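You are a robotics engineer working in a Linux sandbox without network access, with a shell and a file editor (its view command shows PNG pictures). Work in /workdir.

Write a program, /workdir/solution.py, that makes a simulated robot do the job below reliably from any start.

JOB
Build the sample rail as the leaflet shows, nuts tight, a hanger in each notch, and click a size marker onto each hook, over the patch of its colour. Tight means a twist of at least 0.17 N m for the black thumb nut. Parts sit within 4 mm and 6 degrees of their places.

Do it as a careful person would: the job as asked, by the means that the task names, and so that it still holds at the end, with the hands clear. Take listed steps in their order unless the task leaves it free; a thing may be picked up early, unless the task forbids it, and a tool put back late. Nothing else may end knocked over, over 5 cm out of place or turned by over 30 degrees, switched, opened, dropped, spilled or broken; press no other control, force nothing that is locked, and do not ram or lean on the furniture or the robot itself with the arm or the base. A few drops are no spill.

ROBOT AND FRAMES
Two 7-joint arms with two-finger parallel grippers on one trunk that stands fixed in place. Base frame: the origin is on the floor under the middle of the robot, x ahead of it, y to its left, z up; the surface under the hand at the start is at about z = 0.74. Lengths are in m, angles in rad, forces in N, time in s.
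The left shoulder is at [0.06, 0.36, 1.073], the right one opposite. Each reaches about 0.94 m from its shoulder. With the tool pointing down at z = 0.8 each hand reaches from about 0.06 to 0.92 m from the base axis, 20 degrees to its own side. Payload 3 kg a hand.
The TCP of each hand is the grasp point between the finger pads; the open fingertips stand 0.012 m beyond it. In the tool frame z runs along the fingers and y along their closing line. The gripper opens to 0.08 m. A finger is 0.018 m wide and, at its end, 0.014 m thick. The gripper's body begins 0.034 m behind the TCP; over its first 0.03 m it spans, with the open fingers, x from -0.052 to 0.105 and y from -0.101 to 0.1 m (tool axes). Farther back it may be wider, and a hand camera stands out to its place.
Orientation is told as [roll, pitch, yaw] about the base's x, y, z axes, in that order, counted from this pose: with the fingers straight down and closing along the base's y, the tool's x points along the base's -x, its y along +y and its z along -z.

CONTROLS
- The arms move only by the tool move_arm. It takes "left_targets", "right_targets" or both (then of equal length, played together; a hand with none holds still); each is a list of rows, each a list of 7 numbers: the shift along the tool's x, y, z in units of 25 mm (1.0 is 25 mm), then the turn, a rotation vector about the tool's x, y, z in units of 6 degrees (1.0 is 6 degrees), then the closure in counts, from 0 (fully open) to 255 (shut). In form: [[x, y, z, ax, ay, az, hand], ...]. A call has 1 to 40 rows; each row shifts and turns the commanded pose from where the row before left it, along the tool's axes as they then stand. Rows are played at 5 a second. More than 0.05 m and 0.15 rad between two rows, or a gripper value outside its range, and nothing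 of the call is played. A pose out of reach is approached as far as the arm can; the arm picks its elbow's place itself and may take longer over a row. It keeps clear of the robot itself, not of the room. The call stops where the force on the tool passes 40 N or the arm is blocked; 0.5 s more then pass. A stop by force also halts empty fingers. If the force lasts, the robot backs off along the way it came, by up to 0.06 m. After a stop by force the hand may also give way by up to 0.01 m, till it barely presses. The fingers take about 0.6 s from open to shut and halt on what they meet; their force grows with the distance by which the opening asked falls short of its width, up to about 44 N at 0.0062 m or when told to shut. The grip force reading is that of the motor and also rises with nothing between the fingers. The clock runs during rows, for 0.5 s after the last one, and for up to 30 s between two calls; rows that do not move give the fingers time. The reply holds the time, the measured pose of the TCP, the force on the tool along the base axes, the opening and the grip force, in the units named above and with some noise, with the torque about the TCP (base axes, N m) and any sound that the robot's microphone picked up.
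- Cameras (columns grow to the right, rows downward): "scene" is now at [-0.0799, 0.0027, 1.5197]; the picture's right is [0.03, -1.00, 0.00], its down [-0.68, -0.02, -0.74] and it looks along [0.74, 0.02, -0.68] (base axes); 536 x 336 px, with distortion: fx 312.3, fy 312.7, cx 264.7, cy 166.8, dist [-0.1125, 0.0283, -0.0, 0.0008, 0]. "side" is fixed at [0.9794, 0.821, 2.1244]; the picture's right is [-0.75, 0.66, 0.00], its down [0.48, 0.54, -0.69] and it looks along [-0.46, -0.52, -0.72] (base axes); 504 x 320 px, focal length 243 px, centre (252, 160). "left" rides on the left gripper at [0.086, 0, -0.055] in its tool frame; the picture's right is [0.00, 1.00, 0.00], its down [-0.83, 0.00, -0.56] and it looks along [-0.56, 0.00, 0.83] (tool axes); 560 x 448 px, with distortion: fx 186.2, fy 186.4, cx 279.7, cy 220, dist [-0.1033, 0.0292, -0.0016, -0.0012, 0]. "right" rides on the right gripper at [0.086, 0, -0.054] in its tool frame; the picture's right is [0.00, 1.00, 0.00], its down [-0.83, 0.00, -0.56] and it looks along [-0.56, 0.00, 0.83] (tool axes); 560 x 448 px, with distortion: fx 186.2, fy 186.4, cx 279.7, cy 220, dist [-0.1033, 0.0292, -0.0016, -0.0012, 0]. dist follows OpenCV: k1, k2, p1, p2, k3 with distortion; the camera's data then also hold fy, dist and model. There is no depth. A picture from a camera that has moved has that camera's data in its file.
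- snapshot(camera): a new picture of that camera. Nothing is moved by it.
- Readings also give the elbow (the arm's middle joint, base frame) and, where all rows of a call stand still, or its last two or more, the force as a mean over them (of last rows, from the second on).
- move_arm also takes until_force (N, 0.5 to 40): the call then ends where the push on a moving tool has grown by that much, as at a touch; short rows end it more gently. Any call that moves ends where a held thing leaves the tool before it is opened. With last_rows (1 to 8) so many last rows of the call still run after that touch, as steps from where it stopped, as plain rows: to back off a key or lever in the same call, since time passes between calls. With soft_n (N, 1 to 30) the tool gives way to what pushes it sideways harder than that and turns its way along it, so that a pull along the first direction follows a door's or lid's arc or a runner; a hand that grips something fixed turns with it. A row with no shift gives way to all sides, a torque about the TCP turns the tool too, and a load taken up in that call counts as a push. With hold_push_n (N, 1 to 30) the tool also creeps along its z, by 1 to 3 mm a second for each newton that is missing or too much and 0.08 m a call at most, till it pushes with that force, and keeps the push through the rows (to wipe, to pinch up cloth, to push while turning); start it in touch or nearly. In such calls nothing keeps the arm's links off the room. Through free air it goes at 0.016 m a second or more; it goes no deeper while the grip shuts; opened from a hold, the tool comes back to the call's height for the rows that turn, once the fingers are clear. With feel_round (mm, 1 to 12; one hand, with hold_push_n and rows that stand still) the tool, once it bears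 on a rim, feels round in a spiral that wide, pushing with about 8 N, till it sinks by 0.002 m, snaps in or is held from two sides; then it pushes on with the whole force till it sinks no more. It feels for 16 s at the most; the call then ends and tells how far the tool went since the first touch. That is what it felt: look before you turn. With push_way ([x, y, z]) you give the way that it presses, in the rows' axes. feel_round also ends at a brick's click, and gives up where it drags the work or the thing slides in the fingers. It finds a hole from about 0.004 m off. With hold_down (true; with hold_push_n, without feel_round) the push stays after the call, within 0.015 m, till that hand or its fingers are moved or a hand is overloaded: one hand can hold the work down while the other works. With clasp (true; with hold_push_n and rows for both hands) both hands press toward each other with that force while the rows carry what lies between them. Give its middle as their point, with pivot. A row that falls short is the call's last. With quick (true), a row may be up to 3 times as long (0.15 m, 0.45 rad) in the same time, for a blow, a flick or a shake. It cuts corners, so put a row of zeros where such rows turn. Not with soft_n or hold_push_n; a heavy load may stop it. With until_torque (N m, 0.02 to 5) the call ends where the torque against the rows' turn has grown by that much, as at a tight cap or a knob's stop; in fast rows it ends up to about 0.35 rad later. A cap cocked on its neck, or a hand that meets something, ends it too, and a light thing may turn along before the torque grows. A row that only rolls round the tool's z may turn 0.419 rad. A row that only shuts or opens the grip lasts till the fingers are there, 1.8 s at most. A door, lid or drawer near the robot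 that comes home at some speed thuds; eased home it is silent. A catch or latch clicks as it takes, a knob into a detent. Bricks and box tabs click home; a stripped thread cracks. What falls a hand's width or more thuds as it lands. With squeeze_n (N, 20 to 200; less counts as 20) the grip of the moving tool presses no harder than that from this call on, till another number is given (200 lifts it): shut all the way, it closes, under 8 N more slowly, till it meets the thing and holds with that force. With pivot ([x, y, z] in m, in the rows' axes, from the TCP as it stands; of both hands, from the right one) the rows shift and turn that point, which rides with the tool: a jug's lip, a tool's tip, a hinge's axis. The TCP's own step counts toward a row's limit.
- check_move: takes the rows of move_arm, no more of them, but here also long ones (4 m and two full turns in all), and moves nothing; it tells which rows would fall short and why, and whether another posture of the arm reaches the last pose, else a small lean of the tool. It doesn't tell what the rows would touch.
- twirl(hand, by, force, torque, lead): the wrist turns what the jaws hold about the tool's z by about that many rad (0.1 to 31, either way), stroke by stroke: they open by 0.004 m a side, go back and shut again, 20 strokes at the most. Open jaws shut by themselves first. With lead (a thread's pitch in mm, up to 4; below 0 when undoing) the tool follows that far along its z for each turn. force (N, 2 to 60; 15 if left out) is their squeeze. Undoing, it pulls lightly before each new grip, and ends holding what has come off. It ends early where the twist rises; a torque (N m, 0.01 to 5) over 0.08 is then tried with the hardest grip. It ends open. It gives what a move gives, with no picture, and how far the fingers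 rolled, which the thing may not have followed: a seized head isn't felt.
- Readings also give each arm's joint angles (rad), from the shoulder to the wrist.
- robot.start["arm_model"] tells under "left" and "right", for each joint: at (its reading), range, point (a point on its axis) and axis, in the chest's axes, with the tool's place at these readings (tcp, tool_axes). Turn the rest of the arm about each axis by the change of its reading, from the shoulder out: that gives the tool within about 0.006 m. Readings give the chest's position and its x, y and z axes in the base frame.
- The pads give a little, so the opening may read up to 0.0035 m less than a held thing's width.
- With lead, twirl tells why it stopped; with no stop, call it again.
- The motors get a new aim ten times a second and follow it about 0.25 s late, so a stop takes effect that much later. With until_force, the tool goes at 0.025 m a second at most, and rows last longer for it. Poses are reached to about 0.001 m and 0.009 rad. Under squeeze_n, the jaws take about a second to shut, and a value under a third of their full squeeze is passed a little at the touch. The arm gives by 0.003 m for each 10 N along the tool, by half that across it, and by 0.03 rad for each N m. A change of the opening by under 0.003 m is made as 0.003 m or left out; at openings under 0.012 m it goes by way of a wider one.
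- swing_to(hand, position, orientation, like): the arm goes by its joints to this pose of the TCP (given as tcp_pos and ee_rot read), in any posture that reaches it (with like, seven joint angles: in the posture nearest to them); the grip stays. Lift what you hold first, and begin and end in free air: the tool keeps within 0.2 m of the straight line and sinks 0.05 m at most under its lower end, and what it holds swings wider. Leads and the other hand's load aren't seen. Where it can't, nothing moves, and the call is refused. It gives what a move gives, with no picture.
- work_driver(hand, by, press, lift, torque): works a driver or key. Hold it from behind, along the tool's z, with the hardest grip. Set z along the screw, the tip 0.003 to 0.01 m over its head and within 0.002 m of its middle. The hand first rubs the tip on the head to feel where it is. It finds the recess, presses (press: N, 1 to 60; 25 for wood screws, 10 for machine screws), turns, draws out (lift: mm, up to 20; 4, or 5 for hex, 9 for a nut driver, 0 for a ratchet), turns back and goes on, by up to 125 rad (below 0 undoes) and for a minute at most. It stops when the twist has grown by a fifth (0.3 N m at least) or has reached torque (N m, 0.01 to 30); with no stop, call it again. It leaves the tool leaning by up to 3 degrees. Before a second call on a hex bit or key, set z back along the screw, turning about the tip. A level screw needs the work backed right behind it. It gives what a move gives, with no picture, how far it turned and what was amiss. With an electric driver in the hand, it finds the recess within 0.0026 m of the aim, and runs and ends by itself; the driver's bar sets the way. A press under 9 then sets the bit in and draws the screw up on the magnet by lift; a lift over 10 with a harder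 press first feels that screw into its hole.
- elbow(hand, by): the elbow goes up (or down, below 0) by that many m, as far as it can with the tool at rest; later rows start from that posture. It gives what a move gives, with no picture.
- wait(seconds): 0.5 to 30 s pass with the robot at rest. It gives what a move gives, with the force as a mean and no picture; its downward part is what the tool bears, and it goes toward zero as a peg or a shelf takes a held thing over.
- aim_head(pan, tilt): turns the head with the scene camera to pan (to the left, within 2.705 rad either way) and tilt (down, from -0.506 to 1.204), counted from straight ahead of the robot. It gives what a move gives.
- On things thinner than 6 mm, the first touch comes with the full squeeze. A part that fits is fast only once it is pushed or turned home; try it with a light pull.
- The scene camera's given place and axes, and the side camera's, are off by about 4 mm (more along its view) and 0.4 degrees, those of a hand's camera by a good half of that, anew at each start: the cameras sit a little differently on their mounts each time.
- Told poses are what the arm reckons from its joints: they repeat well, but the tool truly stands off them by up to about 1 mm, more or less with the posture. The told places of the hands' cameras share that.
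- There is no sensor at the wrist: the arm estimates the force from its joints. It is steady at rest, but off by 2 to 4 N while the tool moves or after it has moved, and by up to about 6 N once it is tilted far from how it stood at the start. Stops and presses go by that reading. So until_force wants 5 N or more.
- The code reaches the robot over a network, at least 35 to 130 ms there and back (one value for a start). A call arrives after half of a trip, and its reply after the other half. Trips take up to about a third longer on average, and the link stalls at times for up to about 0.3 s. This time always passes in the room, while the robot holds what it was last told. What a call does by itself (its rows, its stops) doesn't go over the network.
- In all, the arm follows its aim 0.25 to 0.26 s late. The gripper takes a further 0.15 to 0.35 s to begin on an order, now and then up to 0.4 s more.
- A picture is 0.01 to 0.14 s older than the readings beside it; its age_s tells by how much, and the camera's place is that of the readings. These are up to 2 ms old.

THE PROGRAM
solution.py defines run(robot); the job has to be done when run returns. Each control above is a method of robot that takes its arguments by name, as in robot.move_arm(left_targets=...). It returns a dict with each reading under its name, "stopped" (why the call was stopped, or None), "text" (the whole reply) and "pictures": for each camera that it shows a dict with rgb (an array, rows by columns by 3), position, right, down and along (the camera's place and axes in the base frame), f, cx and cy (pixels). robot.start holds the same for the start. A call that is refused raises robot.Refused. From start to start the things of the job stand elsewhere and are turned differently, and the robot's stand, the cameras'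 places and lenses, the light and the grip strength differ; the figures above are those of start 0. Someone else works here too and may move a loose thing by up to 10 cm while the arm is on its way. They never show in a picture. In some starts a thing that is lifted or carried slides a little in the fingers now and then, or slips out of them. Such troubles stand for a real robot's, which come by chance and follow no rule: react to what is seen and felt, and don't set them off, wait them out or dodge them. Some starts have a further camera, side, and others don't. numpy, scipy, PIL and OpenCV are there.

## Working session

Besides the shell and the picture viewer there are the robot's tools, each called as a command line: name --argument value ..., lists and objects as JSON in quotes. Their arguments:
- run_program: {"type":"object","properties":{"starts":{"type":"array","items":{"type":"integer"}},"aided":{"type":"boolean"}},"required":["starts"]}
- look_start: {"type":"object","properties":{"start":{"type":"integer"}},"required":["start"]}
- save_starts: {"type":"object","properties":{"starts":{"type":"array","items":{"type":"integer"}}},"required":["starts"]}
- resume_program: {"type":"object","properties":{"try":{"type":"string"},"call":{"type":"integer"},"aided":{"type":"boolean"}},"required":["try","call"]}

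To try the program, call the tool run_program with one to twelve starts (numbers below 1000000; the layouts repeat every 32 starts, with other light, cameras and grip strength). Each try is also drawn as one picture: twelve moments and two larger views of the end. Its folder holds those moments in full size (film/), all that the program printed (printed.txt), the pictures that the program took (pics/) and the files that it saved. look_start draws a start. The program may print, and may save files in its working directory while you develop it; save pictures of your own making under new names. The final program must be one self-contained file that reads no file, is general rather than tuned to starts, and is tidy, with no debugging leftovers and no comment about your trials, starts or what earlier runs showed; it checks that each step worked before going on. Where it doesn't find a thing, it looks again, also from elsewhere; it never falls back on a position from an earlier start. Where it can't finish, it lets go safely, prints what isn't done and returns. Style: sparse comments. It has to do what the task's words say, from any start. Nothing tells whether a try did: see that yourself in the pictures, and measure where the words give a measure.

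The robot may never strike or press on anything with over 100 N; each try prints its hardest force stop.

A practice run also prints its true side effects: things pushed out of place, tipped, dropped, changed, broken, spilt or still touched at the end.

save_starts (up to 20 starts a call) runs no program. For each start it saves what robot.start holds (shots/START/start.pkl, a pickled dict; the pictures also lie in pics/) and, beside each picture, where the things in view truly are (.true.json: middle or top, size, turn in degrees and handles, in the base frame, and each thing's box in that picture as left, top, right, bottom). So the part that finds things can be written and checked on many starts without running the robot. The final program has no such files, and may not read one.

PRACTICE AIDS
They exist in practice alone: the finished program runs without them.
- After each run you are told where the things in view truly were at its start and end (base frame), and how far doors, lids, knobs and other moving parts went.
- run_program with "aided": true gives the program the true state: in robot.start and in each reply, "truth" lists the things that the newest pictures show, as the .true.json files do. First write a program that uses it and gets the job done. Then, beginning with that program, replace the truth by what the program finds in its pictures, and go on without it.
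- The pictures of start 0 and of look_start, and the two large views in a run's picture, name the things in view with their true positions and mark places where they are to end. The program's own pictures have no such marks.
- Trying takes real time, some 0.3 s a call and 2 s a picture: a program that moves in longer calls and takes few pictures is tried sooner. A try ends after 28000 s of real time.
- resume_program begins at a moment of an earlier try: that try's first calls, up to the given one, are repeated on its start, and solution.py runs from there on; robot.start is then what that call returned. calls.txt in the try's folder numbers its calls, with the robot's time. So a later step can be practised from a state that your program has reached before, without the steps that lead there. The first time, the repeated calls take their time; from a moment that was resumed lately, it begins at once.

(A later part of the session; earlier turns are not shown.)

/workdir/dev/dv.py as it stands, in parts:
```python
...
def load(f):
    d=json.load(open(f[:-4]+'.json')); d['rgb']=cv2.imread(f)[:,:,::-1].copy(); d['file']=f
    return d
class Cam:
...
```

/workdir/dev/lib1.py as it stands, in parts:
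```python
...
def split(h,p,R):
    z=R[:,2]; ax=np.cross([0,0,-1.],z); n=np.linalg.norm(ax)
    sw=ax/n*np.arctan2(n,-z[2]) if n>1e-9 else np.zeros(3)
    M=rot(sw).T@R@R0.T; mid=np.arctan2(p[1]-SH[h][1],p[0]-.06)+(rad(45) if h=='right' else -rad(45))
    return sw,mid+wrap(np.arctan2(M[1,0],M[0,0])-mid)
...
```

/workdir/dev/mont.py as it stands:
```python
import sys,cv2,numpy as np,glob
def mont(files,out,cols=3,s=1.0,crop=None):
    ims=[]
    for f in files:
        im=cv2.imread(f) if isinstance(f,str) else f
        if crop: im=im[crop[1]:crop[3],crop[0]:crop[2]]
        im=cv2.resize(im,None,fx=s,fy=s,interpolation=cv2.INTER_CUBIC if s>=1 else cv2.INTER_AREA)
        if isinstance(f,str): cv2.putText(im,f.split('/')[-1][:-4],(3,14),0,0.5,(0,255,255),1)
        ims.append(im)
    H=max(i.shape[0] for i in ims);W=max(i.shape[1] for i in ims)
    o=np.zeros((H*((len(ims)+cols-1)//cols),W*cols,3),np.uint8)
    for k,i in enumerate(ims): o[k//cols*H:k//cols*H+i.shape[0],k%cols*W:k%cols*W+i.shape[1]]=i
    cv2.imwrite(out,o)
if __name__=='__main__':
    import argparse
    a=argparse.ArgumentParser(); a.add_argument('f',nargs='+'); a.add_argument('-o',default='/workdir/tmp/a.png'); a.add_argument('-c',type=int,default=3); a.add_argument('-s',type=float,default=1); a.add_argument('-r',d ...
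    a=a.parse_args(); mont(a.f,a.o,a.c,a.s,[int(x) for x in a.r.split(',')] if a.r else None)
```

View /workdir/tmp/a.png

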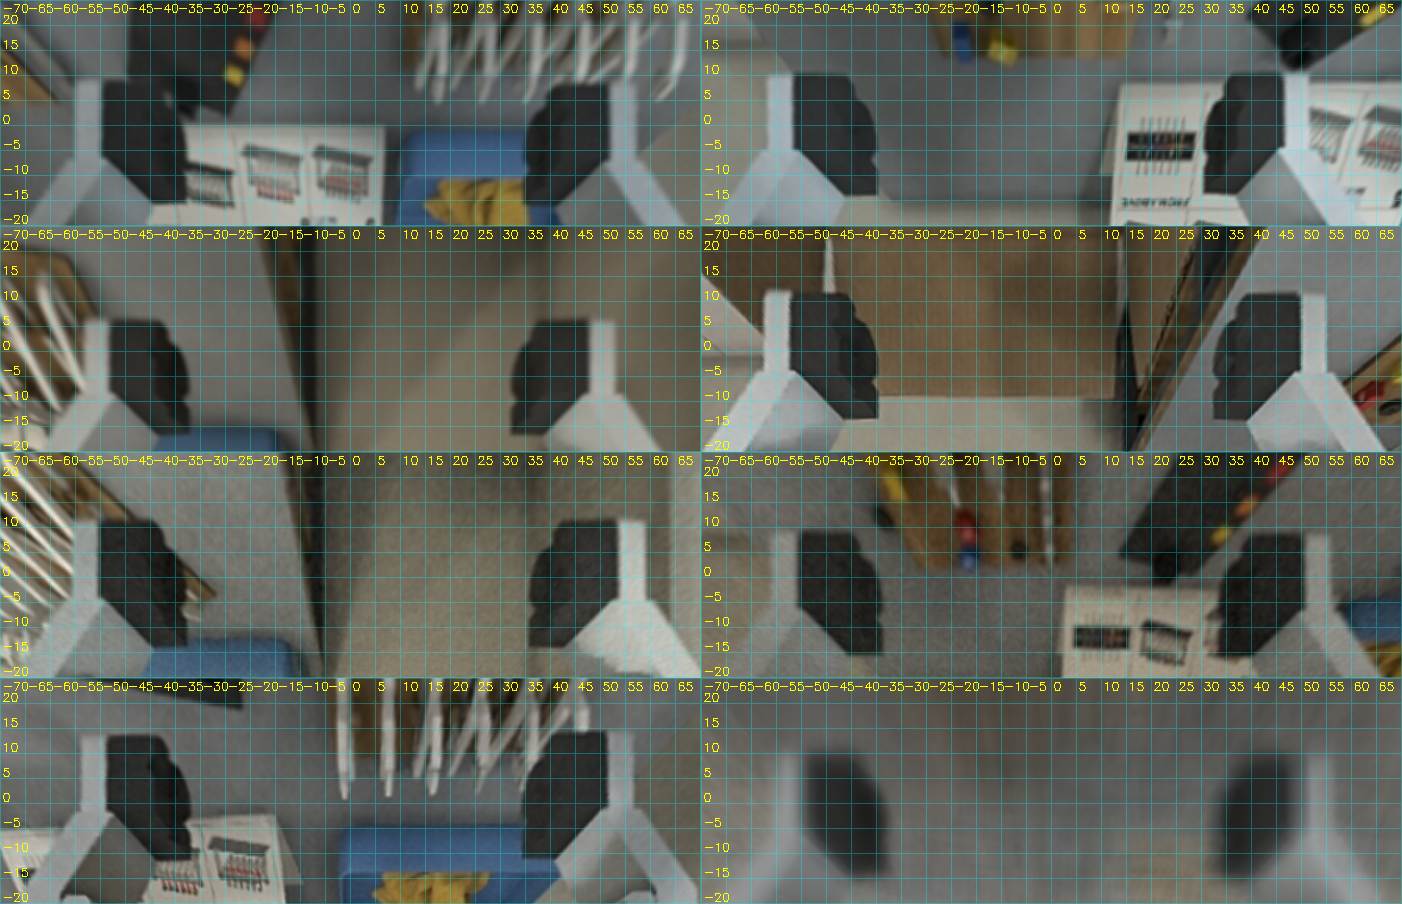

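```bash
cd /workdir; python3 - <<'E'
import sys; sys.path.insert(0,'/workdir/dev')
from dv import *
L=open('runs/005_start0/printed.txt').read().split('\n')[:15]
fs=sorted(glob.glob('runs/005_start0/pics/*.png'))[4:]
import re
for l,f in zip(L,fs):
    a=[eval(x) for x in re.findall(r'\[.*?\]',l)[:2]]
    R=Rot.from_euler('xyz',a[1]).as_matrix()@np.diag([-1.,1,-1]); c=Cam(load(f))
    print(f[-13:],np.round(R.T@(c.p-a[0])*1e3,1),np.round(Rot.from_matrix(R.T@c.R).as_euler('zxy',degrees=True),2))
E
python3 - <<'E'
import pickle,numpy as np
for i in range(0,32,4):
    s=pickle.load(open(f'/workdir/shots/{i}/start.pkl','rb'))
    print(i,s['chest position'],s['left_tcp_pos'],s['left_joint angles'],s['right_tcp_pos'],s['right_joint angles'],s['head pan, tilt'])
E
```

```text
005_right.png [ 85.8  -0.5 -55.3] [ 8.998e+01 -3.000e-02 -3.423e+01]
008_right.png [ 85.6  -0.7 -55.6] [ 90.02   0.   -34.2 ]
012_right.png [ 85.8  -0.4 -55.7] [ 8.998e+01  2.000e-02 -3.430e+01]
016_right.png [ 85.9  -0.7 -55.5] [ 8.999e+01  1.000e-02 -3.423e+01]
020_right.png [ 86.   -0.6 -55.4] [ 8.999e+01  4.000e-02 -3.425e+01]
023_right.png [ 85.6  -0.4 -55.1] [ 9.000e+01  4.000e-02 -3.423e+01]
027_right.png [ 85.6  -0.7 -55.6] [ 9.003e+01 -5.000e-02 -3.424e+01]
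032_right.png [ 85.7  -0.6 -55.9] [ 9.002e+01  2.000e-02 -3.421e+01]
/039_left.png [ 86.9   0.8 -55.1] [ 8.999e+01  1.000e-02 -3.418e+01]
/042_left.png [ 86.8   0.8 -55.5] [ 9.00e+01  5.00e-02 -3.42e+01]
/046_left.png [ 86.7   1.  -55.1] [ 8.999e+01  6.000e-02 -3.420e+01]
/050_left.png [ 86.6   0.8 -55.5] [ 8.994e+01 -1.000e-02 -3.417e+01]
/054_left.png [ 86.4   1.1 -55.5] [ 9.006e+01  1.000e-02 -3.426e+01]
/057_left.png [ 86.8   0.8 -55.1] [ 9.006e+01  1.000e-02 -3.426e+01]
/061_left.png [ 86.8   0.8 -55.1] [ 9.006e+01  1.000e-02 -3.426e+01]
0 [-0.0, -0.0002, 1.073] [0.5055, 0.2043, 1.0735] [0.197, -0.229, 0.133, 2.316, 0.035, 1.052, 0.307] [0.5661, -0.2691, 1.0823] [0.091, -0.108, 0.084, 2.164, 0.01, 1.084, 0.171] [0.031, 0.744]
4 [0.0001, -0.0001, 1.073] [0.394, 0.6144, 1.0502] [-0.654, -0.363, 0.002, 2.512, 0.002, 0.993, -0.651] [0.4635, -0.2987, 1.0893] [0.061, -0.442, 0.084, 2.473, 0.04, 1.108, 0.119] [-0.03, 0.771]
8 [-0.0001, 0.0001, 1.0729] [0.6313, 0.3017, 1.048] [0.099, 0.099, 0.002, 2.005, -0.002, 1.037, 0.103] [0.5914, -0.2022, 1.0738] [0.215, 0.019, 0.075, 2.039, -0.002, 1.084, 0.291] [0.077, 0.798]
12 [-0.0001, -0.0001, 1.0732] [0.5416, 0.2515, 0.9857] [0.098, -0.047, 0.124, 2.365, 0.009, 0.824, 0.215] [0.6511, -0.2109, 1.0856] [0.173, 0.176, 0.08, 1.805, -0.016, 1.161, 0.258] [0.155, 0.796]
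16 [0.0001, 0.0, 1.073] [0.617, 0.1455, 1.0228] [0.295, 0.192, 0.075, 1.95, -0.016, 1.002, 0.379] [0.5049, -0.3344, 0.9908] [0.002, -0.194, 0.058, 2.513, 0.014, 0.822, 0.047] [-0.012, 0.768]
20 [-0.0001, -0.0, 1.073] [0.3388, 0.6741, 1.0127] [-0.857, -0.309, 0.01, 2.566, 0.003, 0.885, -0.85] [0.6462, -0.2076, 0.9883] [0.18, 0.258, 0.079, 1.951, -0.026, 0.934, 0.272] [0.091, 0.792]
24 [-0.0001, 0.0, 1.073] [0.6564, 0.1661, 0.9804] [0.208, 0.328, 0.115, 1.869, -0.045, 0.946, 0.344] [0.5976, -0.3496, 1.0504] [0.035, -0.009, -0.016, 2.135, 0.0, 1.014, 0.019] [-0.059, 0.731]
28 [-0.0003, -0.0001, 1.0733] [0.5161, 0.1251, 1.0818] [0.38, -0.112, 0.093, 2.169, 0.01, 1.082, 0.466] [0.496, -0.2547, 1.082] [0.096, -0.309, 0.134, 2.372, 0.045, 1.077, 0.202] [-0.056, 0.752]
```

```bash
mkdir -p /workdir/src; cd /workdir; cat > src/10_geometry.py <<'E'
"""Builds the sample rail: foot, posts, notched rail, thumb nuts, hangers and size markers."""
import itertools

import cv2
import numpy as np
from scipy import ndimage, sparse
from scipy.optimize import least_squares, linear_sum_assignment
from scipy.sparse.csgraph import dijkstra
from scipy.spatial import ConvexHull
from scipy.spatial.transform import Rotation

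MM = 0.001
DEG = np.pi / 180
X, Y, Z = np.eye(3)
TOOL_DOWN = np.diag([-1.0, 1.0, -1.0])


class Trouble(Exception):
    """A step did not work."""


# ---------------------------------------------------------------- poses (4 x 4 matrices)

def rot(vector):
    return cv2.Rodrigues(np.asarray(vector, float))[0]


def rotvec(matrix):
    return Rotation.from_matrix(matrix[:3, :3]).as_rotvec()


def frame(place=(0, 0, 0), axes=np.eye(3)):
    pose = np.eye(4)
    pose[:3, :3], pose[:3, 3] = axes, place
    return pose


def shift(x=0.0, y=0.0, z=0.0):
    return frame((x, y, z))


def turn(axis, angle):
    return frame(axes=rot(np.asarray(axis) * angle))


def flat(x, y, z, yaw):
    return frame((x, y, z), rot(Z * yaw))


def inv(pose):
    return frame(-pose[:3, :3].T @ pose[:3, 3], pose[:3, :3].T)


def apply(pose, points):
    return np.asarray(points) @ pose[:3, :3].T + pose[:3, 3]


def unit(vectors):
    vectors = np.asarray(vectors, float)
    return vectors / np.maximum(np.linalg.norm(vectors, axis=-1, keepdims=True), 1e-12)


def wrap(angle, period=2 * np.pi):
    return (angle + period / 2) % period - period / 2


def heading(vector):
    return np.arctan2(vector[1], vector[0])


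def angle_between(a, b):
    return np.arccos(np.clip(unit(a) @ unit(b), -1, 1))


def aligning(a, b):
    """The least rotation that takes direction a to b."""
    return rot(unit(np.cross(a, b)) * angle_between(a, b))


def distance(a, b):
    return np.linalg.norm(a[:3, 3] - b[:3, 3])


def tool_pose(place, yaw=0.0, pitch=0.0):
    return frame(place, rot(Z * yaw) @ rot(Y * pitch) @ TOOL_DOWN)


# ---------------------------------------------------------------- shapes of the parts (given in mm)

def box(xs, ys, zs):
    return np.array(list(itertools.product(xs, ys, zs)), float)


def ring(radius, z, x=0.0, sides=12):
    a = np.linspace(0, 2 * np.pi, sides + 1)
    return np.c_[x + radius * np.cos(a), radius * np.sin(a), np.full(sides + 1, z)]


def drum(radius, bottom, top, x=0.0):
    return np.r_[ring(radius, bottom, x), ring(radius, top, x)]


def slab(outline, thickness):
    return np.array([(x, y, z) for x, z in outline for y in (-thickness / 2, thickness / 2)], float)


def square(x, y, z, half_x, half_y):
    return [(x + i * half_x, y + j * half_y, z) for i, j in ((-1, -1), (1, -1), (1, 1), (-1, 1), (-1, -1))]


class Shape:
    """A union of convex solids and of lines drawn on them, with sample points along all edges."""

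    def __init__(self, solids, lines=(), step=2.0):
        hulls = [ConvexHull(np.asarray(s, float) * MM) for s in solids]
        self.planes = [np.unique(h.equations.round(7), axis=0) for h in hulls]
        self.corners = np.concatenate([h.points[h.vertices] for h in hulls] or [np.zeros((1, 3))])
        self.middle = (self.corners.min(0) + self.corners.max(0)) / 2
        self.radius = np.linalg.norm(self.corners - self.middle, axis=1).max()
        self.step = step * MM
        rows = []
        for k, hull in enumerate(hulls):
            for i, neighbours in enumerate(hull.neighbors):
                for j in neighbours[neighbours > i]:
                    normals = hull.equations[[i, j], :3]
                    if normals[0] @ normals[1] < 0.99:
                        ends = hull.points[np.intersect1d(hull.simplices[i], hull.simplices[j])]
                        edge = self._samples(*ends, normals)
                        for other in self.planes[:k] + self.planes[k + 1:]:
                            edge = edge[(edge[:, :3] @ other[:, :3].T + other[:, 3]).max(1) > 0.05 * MM]
                        rows.append(edge)
        for line in lines:
            line = np.asarray(line, float) * MM
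            rows += [self._samples(a, b, np.zeros((2, 3))) for a, b in zip(line, line[1:])]
        rows = np.concatenate(rows)
        self.points, self.tangents, self.normals = rows[:, :3], rows[:, 3:6], rows[:, 6:].reshape(-1, 2, 3)
        self.sharp = (self.normals[:, 0] * self.normals[:, 1]).sum(1) < 0.6

    def _samples(self, a, b, normals):
        n = max(1, round(np.linalg.norm(b - a) / self.step))
        points = a + np.outer((np.arange(n) + 0.5) / n, b - a)
        return np.c_[points, np.tile(np.r_[(b - a) / n, normals.ravel()], (n, 1))]

    def gap(self, points):
        """A lower bound of each point's distance from the shape, below 0 inside."""
        return np.min([(points @ p[:, :3].T + p[:, 3]).max(-1) for p in self.planes], axis=0)

    def hides(self, points, eye, margin):
        """Which of the points the shape, grown by margin, hides from the eye."""
        hidden = np.zeros(len(points), bool)
        for p in self.planes:
            near = points @ p[:, :3].T + p[:, 3] - margin
            rate = (eye - points) @ p[:, :3].T + 1e-12
            enter = np.where(rate < 0, -near / rate, 0).max(1)
            leave = np.where(rate > 0, -near / rate, 1).min(1)
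            hidden |= enter < leave
        return hidden


SOCKET_X, SOCKET_TOP, PLATE_TOP = 148 * MM, 39 * MM, 10 * MM
POST_LENGTH, STUD_LENGTH, EYE_HEIGHT, NOTCH_FLOOR = 160 * MM, 26 * MM, 14 * MM, 12 * MM
NUT_HEIGHT, BOARD_TOP, RIB_TOP = 12 * MM, 8 * MM, 16 * MM
HANGER_DROP, HANGER_PITCH = 116 * MM, 36 * MM
NOTCHES = (np.arange(6) - 2.5) * 40 * MM
PATCHES = np.array([(x, -46 * MM, PLATE_TOP) for x in NOTCHES])

FOOT = Shape([box((-172, 172), (-60, 60), (0, 10))]
             + [box((x - 13.5, x + 13.5), (-13.5, 13.5), (10, 39)) for x in (-148, 148)],
             [square(x / MM, -46, 10, 9.5, 8.5) for x in NOTCHES], step=3)
POST = Shape([box((-9, 9), (-9, 9), (0, 160)), drum(2.5, 160, 186)])
RAIL = Shape([box((-137, 137), (-5, 5), (0, 12))]
             + [box((x - 11, x + 11), (-9, 9), (0, 14)) for x in (-148, 148)]
             + [slab([(x - 15, 12), (x + 15, 12), (x + 9, 18), (x - 9, 18)], 10) for x in range(-120, 121, 40)],
             [ring(4.2, z, x) for x in (-148, 148) for z in (0, 14)])
NUT = Shape([drum(12.2, -6, 6)], [ring(3, z) for z in (-6, 6)])
MARKER = Shape([box((-14, 14), (-8, 8), (-10, 10))], step=1.5)
HANGER = Shape([slab(outline, 7) for outline in (
    [(-116, -116), (116, -116), (117, -109), (-117, -109)],
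    [(-19, -61), (19, -61), (19, -49.5), (-19, -49.5)],
    [(-10, -49.5), (4, -49.5), (-8, -26), (-17, -26)],
    [(-17, -26), (-8, -26), (-5.5, 0), (-13.5, 0)],
    [(-13.5, 0), (13.5, 0), (12, 6), (-12, 6)],
    [(5.5, 0), (13.5, 0), (14, -12), (8, -14)],
    *([(s * 19, -61), (s * 19, -49.5), (s * 117, -85), (s * 112, -95)] for s in (-1, 1)),
    *([(s * 117, -85), (s * 120, -94), (s * 117, -109), (s * 112, -109), (s * 112, -95)] for s in (-1, 1)))]
    + [slab([(-8, 6), (8, 6), (6, 13), (-6, 13)], 4)])
BOARD = Shape([box((-170, 170), (-100, 100), (0, 8))], step=6)
RACK = Shape([box((-130, 130), (-115, 115), (0, 8))], step=6)


def hand_solids(gap):
    """The gripper in its tool frame: fingers, body, side box, camera and stalk."""
    g = gap / MM / 2
    tips = [box((-10, 10), (s * g, s * (g + 13.5)), (-7, 11.5)) for s in (-1, 1)]
    shanks = [np.r_[box((-10, 10), (s * (g + 8), s * (g + 14)), (-7,)),
                    box((-11, 11), (s * (g + 10), s * (g + 27)), (-25, -34))] for s in (-1, 1)]
    return tips + shanks + [
        box((-23, 23), (-102, 102), (-120, -34)), box((-52, -23), (-17, 17), (-85, -44)),
        slab([(89, -48), (108, -70), (92, -86), (72, -62)], 28), slab([(80, -64), (80, -80), (23, -104), (23, -90)], 14)]
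E
cat > src/20_views.py <<'E'


# ---------------------------------------------------------------- pictures

class View:
    """A picture with its camera. `blocks` lists (shape, pose) of what rides in front of the lens."""

    def __init__(self, picture, mount=np.eye(4), blocks=()):
        u, _, v = np.linalg.svd(np.array([picture['right'], picture['down'], picture['along']], float).T)
        self.told = frame(picture['position'], u @ v)
        self.pose = self.told @ mount
        self.focal = np.array([picture['f'], picture.get('fy', picture['f'])], float)
        self.centre = np.array([picture['cx'], picture['cy']], float)
        self.lens = np.array(picture.get('dist', np.zeros(5)), float)
        self.rgb = np.asarray(picture['rgb'], np.float32)
        self.size = np.array(self.rgb.shape[1::-1])
        self.blocks = list(blocks)
        log = np.log(cv2.GaussianBlur(self.rgb, (0, 0), 0.6) + 20)
        self.slopes = [cv2.Scharr(log, cv2.CV_32F, *d) / 32 for d in ((1, 0), (0, 1))]
        self.grain = max(3 * np.median(np.linalg.norm(self.slopes[0], axis=2)), 0.02)

    @property
    def eye(self):
        return self.pose[:3, 3]

    def pixels(self, points, pose=None):
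        q = apply(inv(self.pose if pose is None else pose), points)
        x, y = np.moveaxis(np.clip(q[..., :2] / np.maximum(q[..., 2:], 1e-4), -3, 3), -1, 0)
        k1, k2, p1, p2, k3 = self.lens
        r = x * x + y * y
        radial = 1 + r * (k1 + r * (k2 + r * k3))
        return np.stack([x * radial + 2 * p1 * x * y + p2 * (r + 2 * x * x),
                         y * radial + p1 * (r + 2 * y * y) + 2 * p2 * x * y], -1) * self.focal + self.centre

    def sees(self, points, others=()):
        uv = self.pixels(points)
        seen = (uv > 3).all(1) & (uv < self.size - 4).all(1) & (apply(inv(self.pose), points)[:, 2] > 0.01)
        for shape, pose in [*self.blocks, *others]:
            back = inv(pose)
            seen[seen] = ~shape.hides(apply(back, points[seen]), apply(back, self.eye), 0.7 * MM)
        return seen

    def read(self, image, uv):
        uv = uv.astype(np.float32)
        return cv2.remap(image, uv[..., 0], uv[..., 1], cv2.INTER_LINEAR, borderMode=cv2.BORDER_REPLICATE)

    def colours(self, points):
        return self.read(self.rgb, self.pixels(points))

    def edges(self, uv, normals, reach):
        """Offsets and strengths (0 to 1) of the clearest edges along each normal."""
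        offsets = np.arange(-reach - 1, reach + 1.1, 0.5)
        line = uv[:, None] + offsets[None, :, None] * normals[:, None]
        gx, gy = (self.read(s, line) for s in self.slopes)
        nx, ny = normals[:, 0, None, None], normals[:, 1, None, None]
        rise = np.linalg.norm(gx * nx + gy * ny, axis=2)
        clear = np.maximum(rise - np.linalg.norm(gy * nx - gx * ny, axis=2), 0)[:, 2:-2]
        before, here, after = rise[:, :-4], rise[:, 2:-2], rise[:, 4:]
        peak = (here >= rise[:, 1:-3]) & (here > rise[:, 3:-1]) & (here > (before + after) / 2)
        exact = offsets[2:-2] + np.clip((after - before) / (2 * (2 * here - before - after) + 1e-9), -0.6, 0.6)
        strength = peak * clear ** 2 / (clear ** 2 + 2 * self.grain ** 2)
        best = np.argsort(-strength, axis=1)[:, :8]
        return np.take_along_axis(exact, best, 1), np.take_along_axis(strength, best, 1)


def outline(shape, pose, view, others=()):
    """The shape's edge points that the view shows, their normals in the picture and their weights."""
    eye = apply(inv(pose), view.eye)
    facing = (shape.normals * unit(eye - shape.points)[:, None]).sum(2) >= 0
    keep = (facing[:, 0] != facing[:, 1]) | (facing.all(1) & shape.sharp)
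    keep[keep] = ~shape.hides(shape.points[keep], eye, -0.05 * MM)
    keep[keep] = view.sees(apply(pose, shape.points[keep]), others)
    points, along = shape.points[keep], shape.tangents[keep]
    step = view.pixels(apply(pose, points + along / 2)) - view.pixels(apply(pose, points - along / 2))
    return points, unit(step) @ [[0, 1], [-1, 0]], np.minimum(np.linalg.norm(step, axis=1) / 3, 1.5)


def fit(shape, start, views, shifts, turns, axes=None, others=(), tries=120):
    """The pose near `start` whose edges match the views best, and the share of its edges that match.

    shifts (mm) and turns (degrees) tell how far off `start` may be, along and about `axes`
    (by default the base axes, at the shape's middle).
    """
    axes = frame(apply(start, shape.middle)) if axes is None else axes
    spread = np.r_[np.broadcast_to(shifts, 3) * MM, np.broadcast_to(turns, 3) * DEG]
    random = np.random.default_rng(0)
    state, score = np.zeros(6), 0.0

    def posed(d):
        return axes @ frame(d[:3] * spread[:3], rot(d[3:] * spread[3:])) @ inv(axes) @ start

    for scatter, count in ((1.0, tries), (0.25, tries // 4), (0.0, 1), (0.0, 1)):
        poses = [posed(state + 0.01 * d) for d in np.r_[np.zeros((1, 6)), np.eye(6)]]
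        found = []
        for view in views:
            points, normals, weights = outline(shape, poses[0], view, others)
            stride = 1 + len(points) // 400 if scatter else 1
            points, normals, weights = points[::stride], normals[::stride], weights[::stride] * stride
            if len(points):
                uv = np.array([view.pixels(apply(p, points)) for p in poses])
                rates = ((uv[1:] - uv[0]) * normals).sum(2).T / 0.01
                reach = int(np.clip(2.5 * scatter * np.percentile(np.linalg.norm(rates, axis=1), 90), 4, 50))
                found.append((rates, weights, *view.edges(uv[0], normals, reach)))
        if not found:
            return start, 0.0
        rates, weights, offsets, strengths = (np.concatenate(a).astype(np.float32) for a in zip(*found))
        steps = random.uniform(-1.7, 1.7, (count, 6)) * scatter * (spread > 0)
        steps[0] = 0
        widest = np.clip(0.3 * scatter * np.median(np.linalg.norm(rates, axis=1)), 1.0, 5.0)
        outer = (rates[:, :, None] * rates[:, None, :]).reshape(-1, 36)
        for blur in np.geomspace(widest, 0.7, 9):
            miss = offsets - (steps.astype(np.float32) @ rates.T)[:, :, None]
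            match = strengths * np.exp(miss * miss * np.float32(-0.5 / blur ** 2))
            share = match * (weights / (match.sum(2) + 0.15))[:, :, None] * np.float32(0.25 / blur ** 2)
            normal = (share.sum(2) @ outer).reshape(-1, 6, 6) + np.eye(6)
            steps = np.linalg.solve(normal, ((share * offsets).sum(2) @ rates - state)[:, :, None])[:, :, 0]
        miss = offsets - (steps @ rates.T)[:, :, None]
        scores = (strengths * np.exp(-0.5 * miss ** 2)).max(2) @ weights / (weights.sum() + 5)
        best = np.argmax(scores - 0.005 * ((state + steps) ** 2).sum(1))
        state, score = state + steps[best], scores[best]
    return posed(state), score
E
cat > dev/sv.py <<'E'
"""dev helpers on top of the src modules"""
import glob,json,pickle,sys,re,time
sys.path.insert(0,'/workdir/dev'); sys.path.insert(0,'/workdir/tmp')
from mont import mont
exec(compile(''.join(open(f).read() for f in sorted(glob.glob('/workdir/src/*.py'))),'/workdir/tmp/all.py','exec'))
open('/workdir/tmp/all.py','w').write(''.join(open(f).read() for f in sorted(glob.glob('/workdir/src/*.py'))))
np.set_printoptions(precision=4,suppress=True,linewidth=160)
def load(f):
    d=json.load(open(f[:-4]+'.json')); d['rgb']=cv2.imread(f)[:,:,::-1].copy(); return d
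def draw(view,items,s=3,pad=25,gain=1.0,others=(),full=False,text=''):
    im=cv2.resize(np.clip(view.rgb[:,:,::-1]*gain,0,255).astype(np.uint8),None,fx=s,fy=s,interpolation=cv2.INTER_CUBIC); U=[]
    for k,(sh,T) in enumerate(items):
        p,n,w=outline(sh,T,view,others); uv=(view.pixels(apply(T,p))+0.5)*s-0.5; U.append(uv)
        for q in uv: cv2.circle(im,(int(round(q[0]*4)),int(round(q[1]*4))),3,[(255,0,255),(0,255,0),(255,255,0)][k%3],-1,cv2.LINE_AA,2)
    if not full and sum(map(len,U)):
        U=np.concatenate(U); a=np.maximum(U.min(0)-pad*s,0).astype(int); b=(U.max(0)+pad*s).astype(int); im=im[a[1]:b[1],a[0]:b[0]].copy()
    cv2.putText(im,text,(2,12),0,0.45,(0,255,255),1)
    return im
def fitbox(im,w,h):
    s=min(w/im.shape[1],h/im.shape[0]); return cv2.resize(im,None,fx=s,fy=s,interpolation=cv2.INTER_AREA if s<1 else cv2.INTER_CUBIC)
def show(T): return '%s %s'%(np.round(T[:3,3]*1e3,1),np.round(Rotation.from_matrix(T[:3,:3]).as_euler('xyz',degrees=True),1))
E
cat > tmp/f1.py <<'E'
import sys; sys.path.insert(0,'/workdir/dev')
from sv import *
def PADS(g,a=9,t=10.5,b=-6.5,f=9,k=-9):
    return Shape([],[l for s in(-1,1) for l in ([(f,s*(g+3),t),(f,s*(g+a),t),(f,s*(g+a),b),(k,s*(g+a),b),(k,s*(g+1),b)],)],step=1)
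out=[];ims=[]
P=PADS(40)
t=time.time()
for i in range(32):
  s=pickle.load(open(f'shots/{i}/start.pkl','rb'))
  for h in('left','right'):
    v=View(s['pictures'][h]); T=frame(s[h+'_tcp_pos'],Rotation.from_euler('xyz',s[h+'_ee_rot']).as_matrix()@TOOL_DOWN)
    F,sc=fit(P,T,[v],2.5,0.3,axes=T); D=inv(T)@F; out.append([*D[:3,3]*1e3,*rotvec(D)/DEG,sc])
    if i<2: ims.append(draw(v,[(P,F)],4,8,1.5))
out=np.array(out); print(time.time()-t); print(out[:2]); print(out.mean(0),out.std(0),out[:,6].min()); print(out[::2].mean(0),out[1::2].mean(0))
x=np.load('tmp/corr0.npy'); s=pickle.load(open(f'shots/0/start.pkl','rb'))
for h,c in (('left',x[5:11]),('right',x[11:17])):
    v=View(s['pictures'][h],frame(c[:3],rot(c[3:]))); T=frame(s[h+'_tcp_pos'],Rotation.from_euler('xyz',s[h+'_ee_rot']).as_matrix()@TOOL_DOWN)
    F,sc=fit(P,T,[v],2.5,0.3,axes=T); print(h,show(inv(T)@F))
mont(ims,'tmp/a.png',2)
E
python3 tmp/f1.py
```

```text
1.9308435916900635
[[ 2.3346  1.1005 -1.0471 -0.1721 -0.0189  0.0865  0.7098]
 [-0.1659 -2.579   2.7647  0.109  -0.0136 -0.0454  0.7523]]
[ 1.012   0.0735  0.9454 -0.0033 -0.023  -0.0003  0.7016] [1.9166 1.4352 2.3568 0.0861 0.0084 0.0472 0.0324] 0.508998405784079
[ 1.5848  0.4522  1.1453 -0.0036 -0.0233 -0.0028  0.6968] [ 0.4392 -0.3052  0.7455 -0.0029 -0.0227  0.0021  0.7065]
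left [-0.2  0.9 -0.3] [ 0. -0. -0.]
right [-0.5  0.1  0.5] [-0. -0.  0.]
```

View /workdir/tmp/a.png

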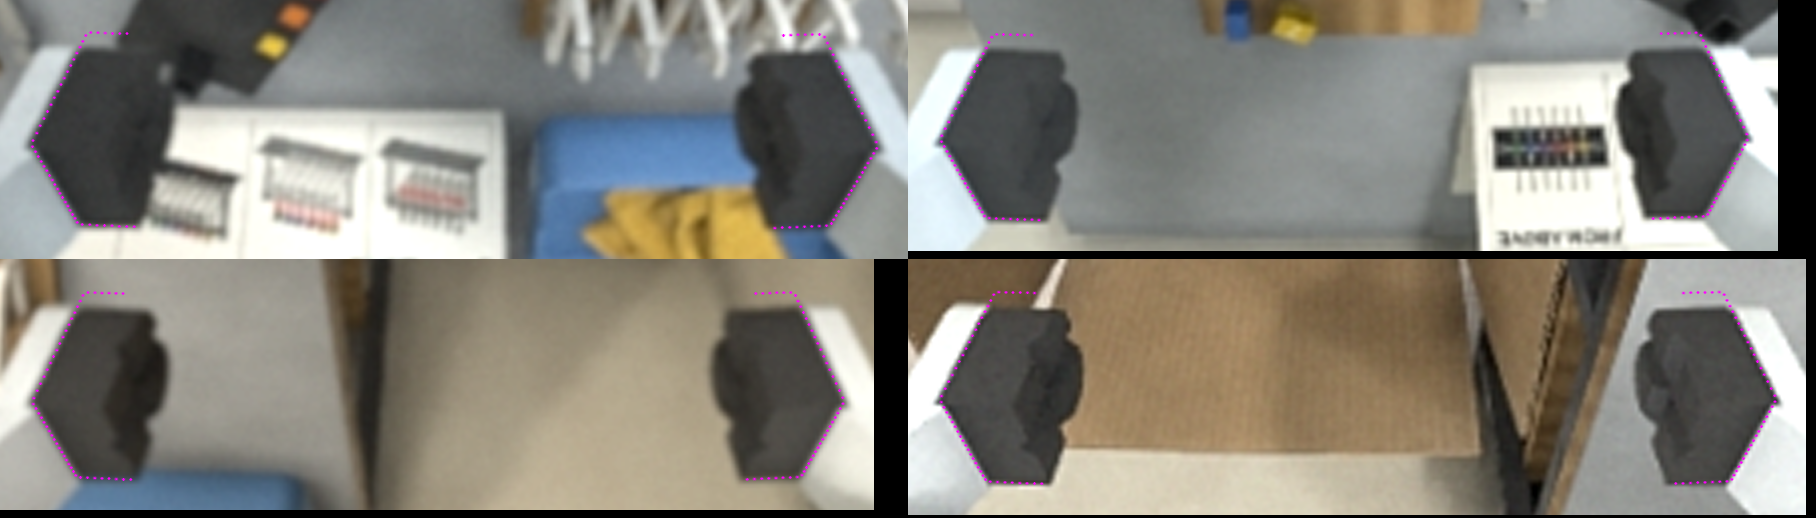

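```bash
cd /workdir && ls -la . dev src tmp runs | head -150
```

```text
.:
total 44
drwxr-xr-x  9 agent agent 4096 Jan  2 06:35 .
drwxr-xr-x 22 root  root  4096 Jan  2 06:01 ..
drwxr-xr-x  2 agent agent 4096 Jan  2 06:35 dev
drwxr-xr-x  2 agent agent 4096 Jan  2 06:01 pics
drwxr-xr-x  7 agent agent 4096 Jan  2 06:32 runs
drwxr-xr-x 34 agent agent 4096 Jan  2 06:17 shots
-rw-r--r--  1 agent agent 3223 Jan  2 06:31 solution.py
drwxr-xr-x  2 agent agent 4096 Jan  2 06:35 src
drwxr-xr-x  3 agent agent 4096 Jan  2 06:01 start0
drwxr-xr-x  2 agent agent 4096 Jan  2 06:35 tmp

dev:
total 28
drwxr-xr-x 2 agent agent 4096 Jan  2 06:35 .
drwxr-xr-x 9 agent agent 4096 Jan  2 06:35 ..
-rw-r--r-- 1 agent agent 2417 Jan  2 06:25 dv.py
-rw-r--r-- 1 agent agent 1408 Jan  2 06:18 lib0.py
-rw-r--r-- 1 agent agent 2798 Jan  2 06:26 lib1.py
-rw-r--r-- 1 agent agent 1054 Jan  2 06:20 mont.py
-rw-r--r-- 1 agent agent 1549 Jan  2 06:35 sv.py

runs:
total 28
drwxr-xr-x 7 agent agent 4096 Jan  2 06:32 .
drwxr-xr-x 9 agent agent 4096 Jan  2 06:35 ..
drwxr-xr-x 4 agent agent 4096 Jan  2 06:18 003_start0
drwxr-xr-x 4 agent agent 4096 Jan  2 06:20 004_start0
drwxr-xr-x 4 agent agent 4096 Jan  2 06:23 005_start0
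drwxr-xr-x 4 agent agent 4096 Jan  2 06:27 006_start0
drwxr-xr-x 4 agent agent 4096 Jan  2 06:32 007_start0

src:
total 24
drwxr-xr-x 2 agent agent 4096 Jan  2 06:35 .
drwxr-xr-x 9 agent agent 4096 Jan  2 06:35 ..
-rw-r--r-- 1 agent agent 7768 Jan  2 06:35 10_geometry.py
-rw-r--r-- 1 agent agent 6776 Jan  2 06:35 20_views.py

tmp:
total 6476
drwxr-xr-x 2 agent agent    4096 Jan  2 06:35 .
drwxr-xr-x 9 agent agent    4096 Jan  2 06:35 ..
-rw-r--r-- 1 agent agent  935739 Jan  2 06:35 a.png
-rw-r--r-- 1 agent agent   14544 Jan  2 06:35 all.py
-rw-r--r-- 1 agent agent 3389774 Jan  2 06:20 b.png
-rw-r--r-- 1 agent agent    1783 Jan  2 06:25 ba.py
-rw-r--r-- 1 agent agent 2231078 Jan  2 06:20 c.png
-rw-r--r-- 1 agent agent     280 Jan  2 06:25 corr0.npy
-rw-r--r-- 1 agent agent    1133 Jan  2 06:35 f1.py
-rw-r--r-- 1 agent agent     310 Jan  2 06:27 l
-rw-r--r-- 1 agent agent    1175 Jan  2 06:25 m1.py
-rw-r--r-- 1 agent agent     634 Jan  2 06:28 m2.py
-rw-r--r-- 1 agent agent     400 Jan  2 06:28 m3.py
-rw-r--r-- 1 agent agent    1066 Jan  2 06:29 m4.py
-rw-r--r-- 1 agent agent     340 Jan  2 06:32 m5.py
-rw-r--r-- 1 agent agent     693 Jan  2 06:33 m6.py
-rw-r--r-- 1 agent agent     732 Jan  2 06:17 tr.py
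```

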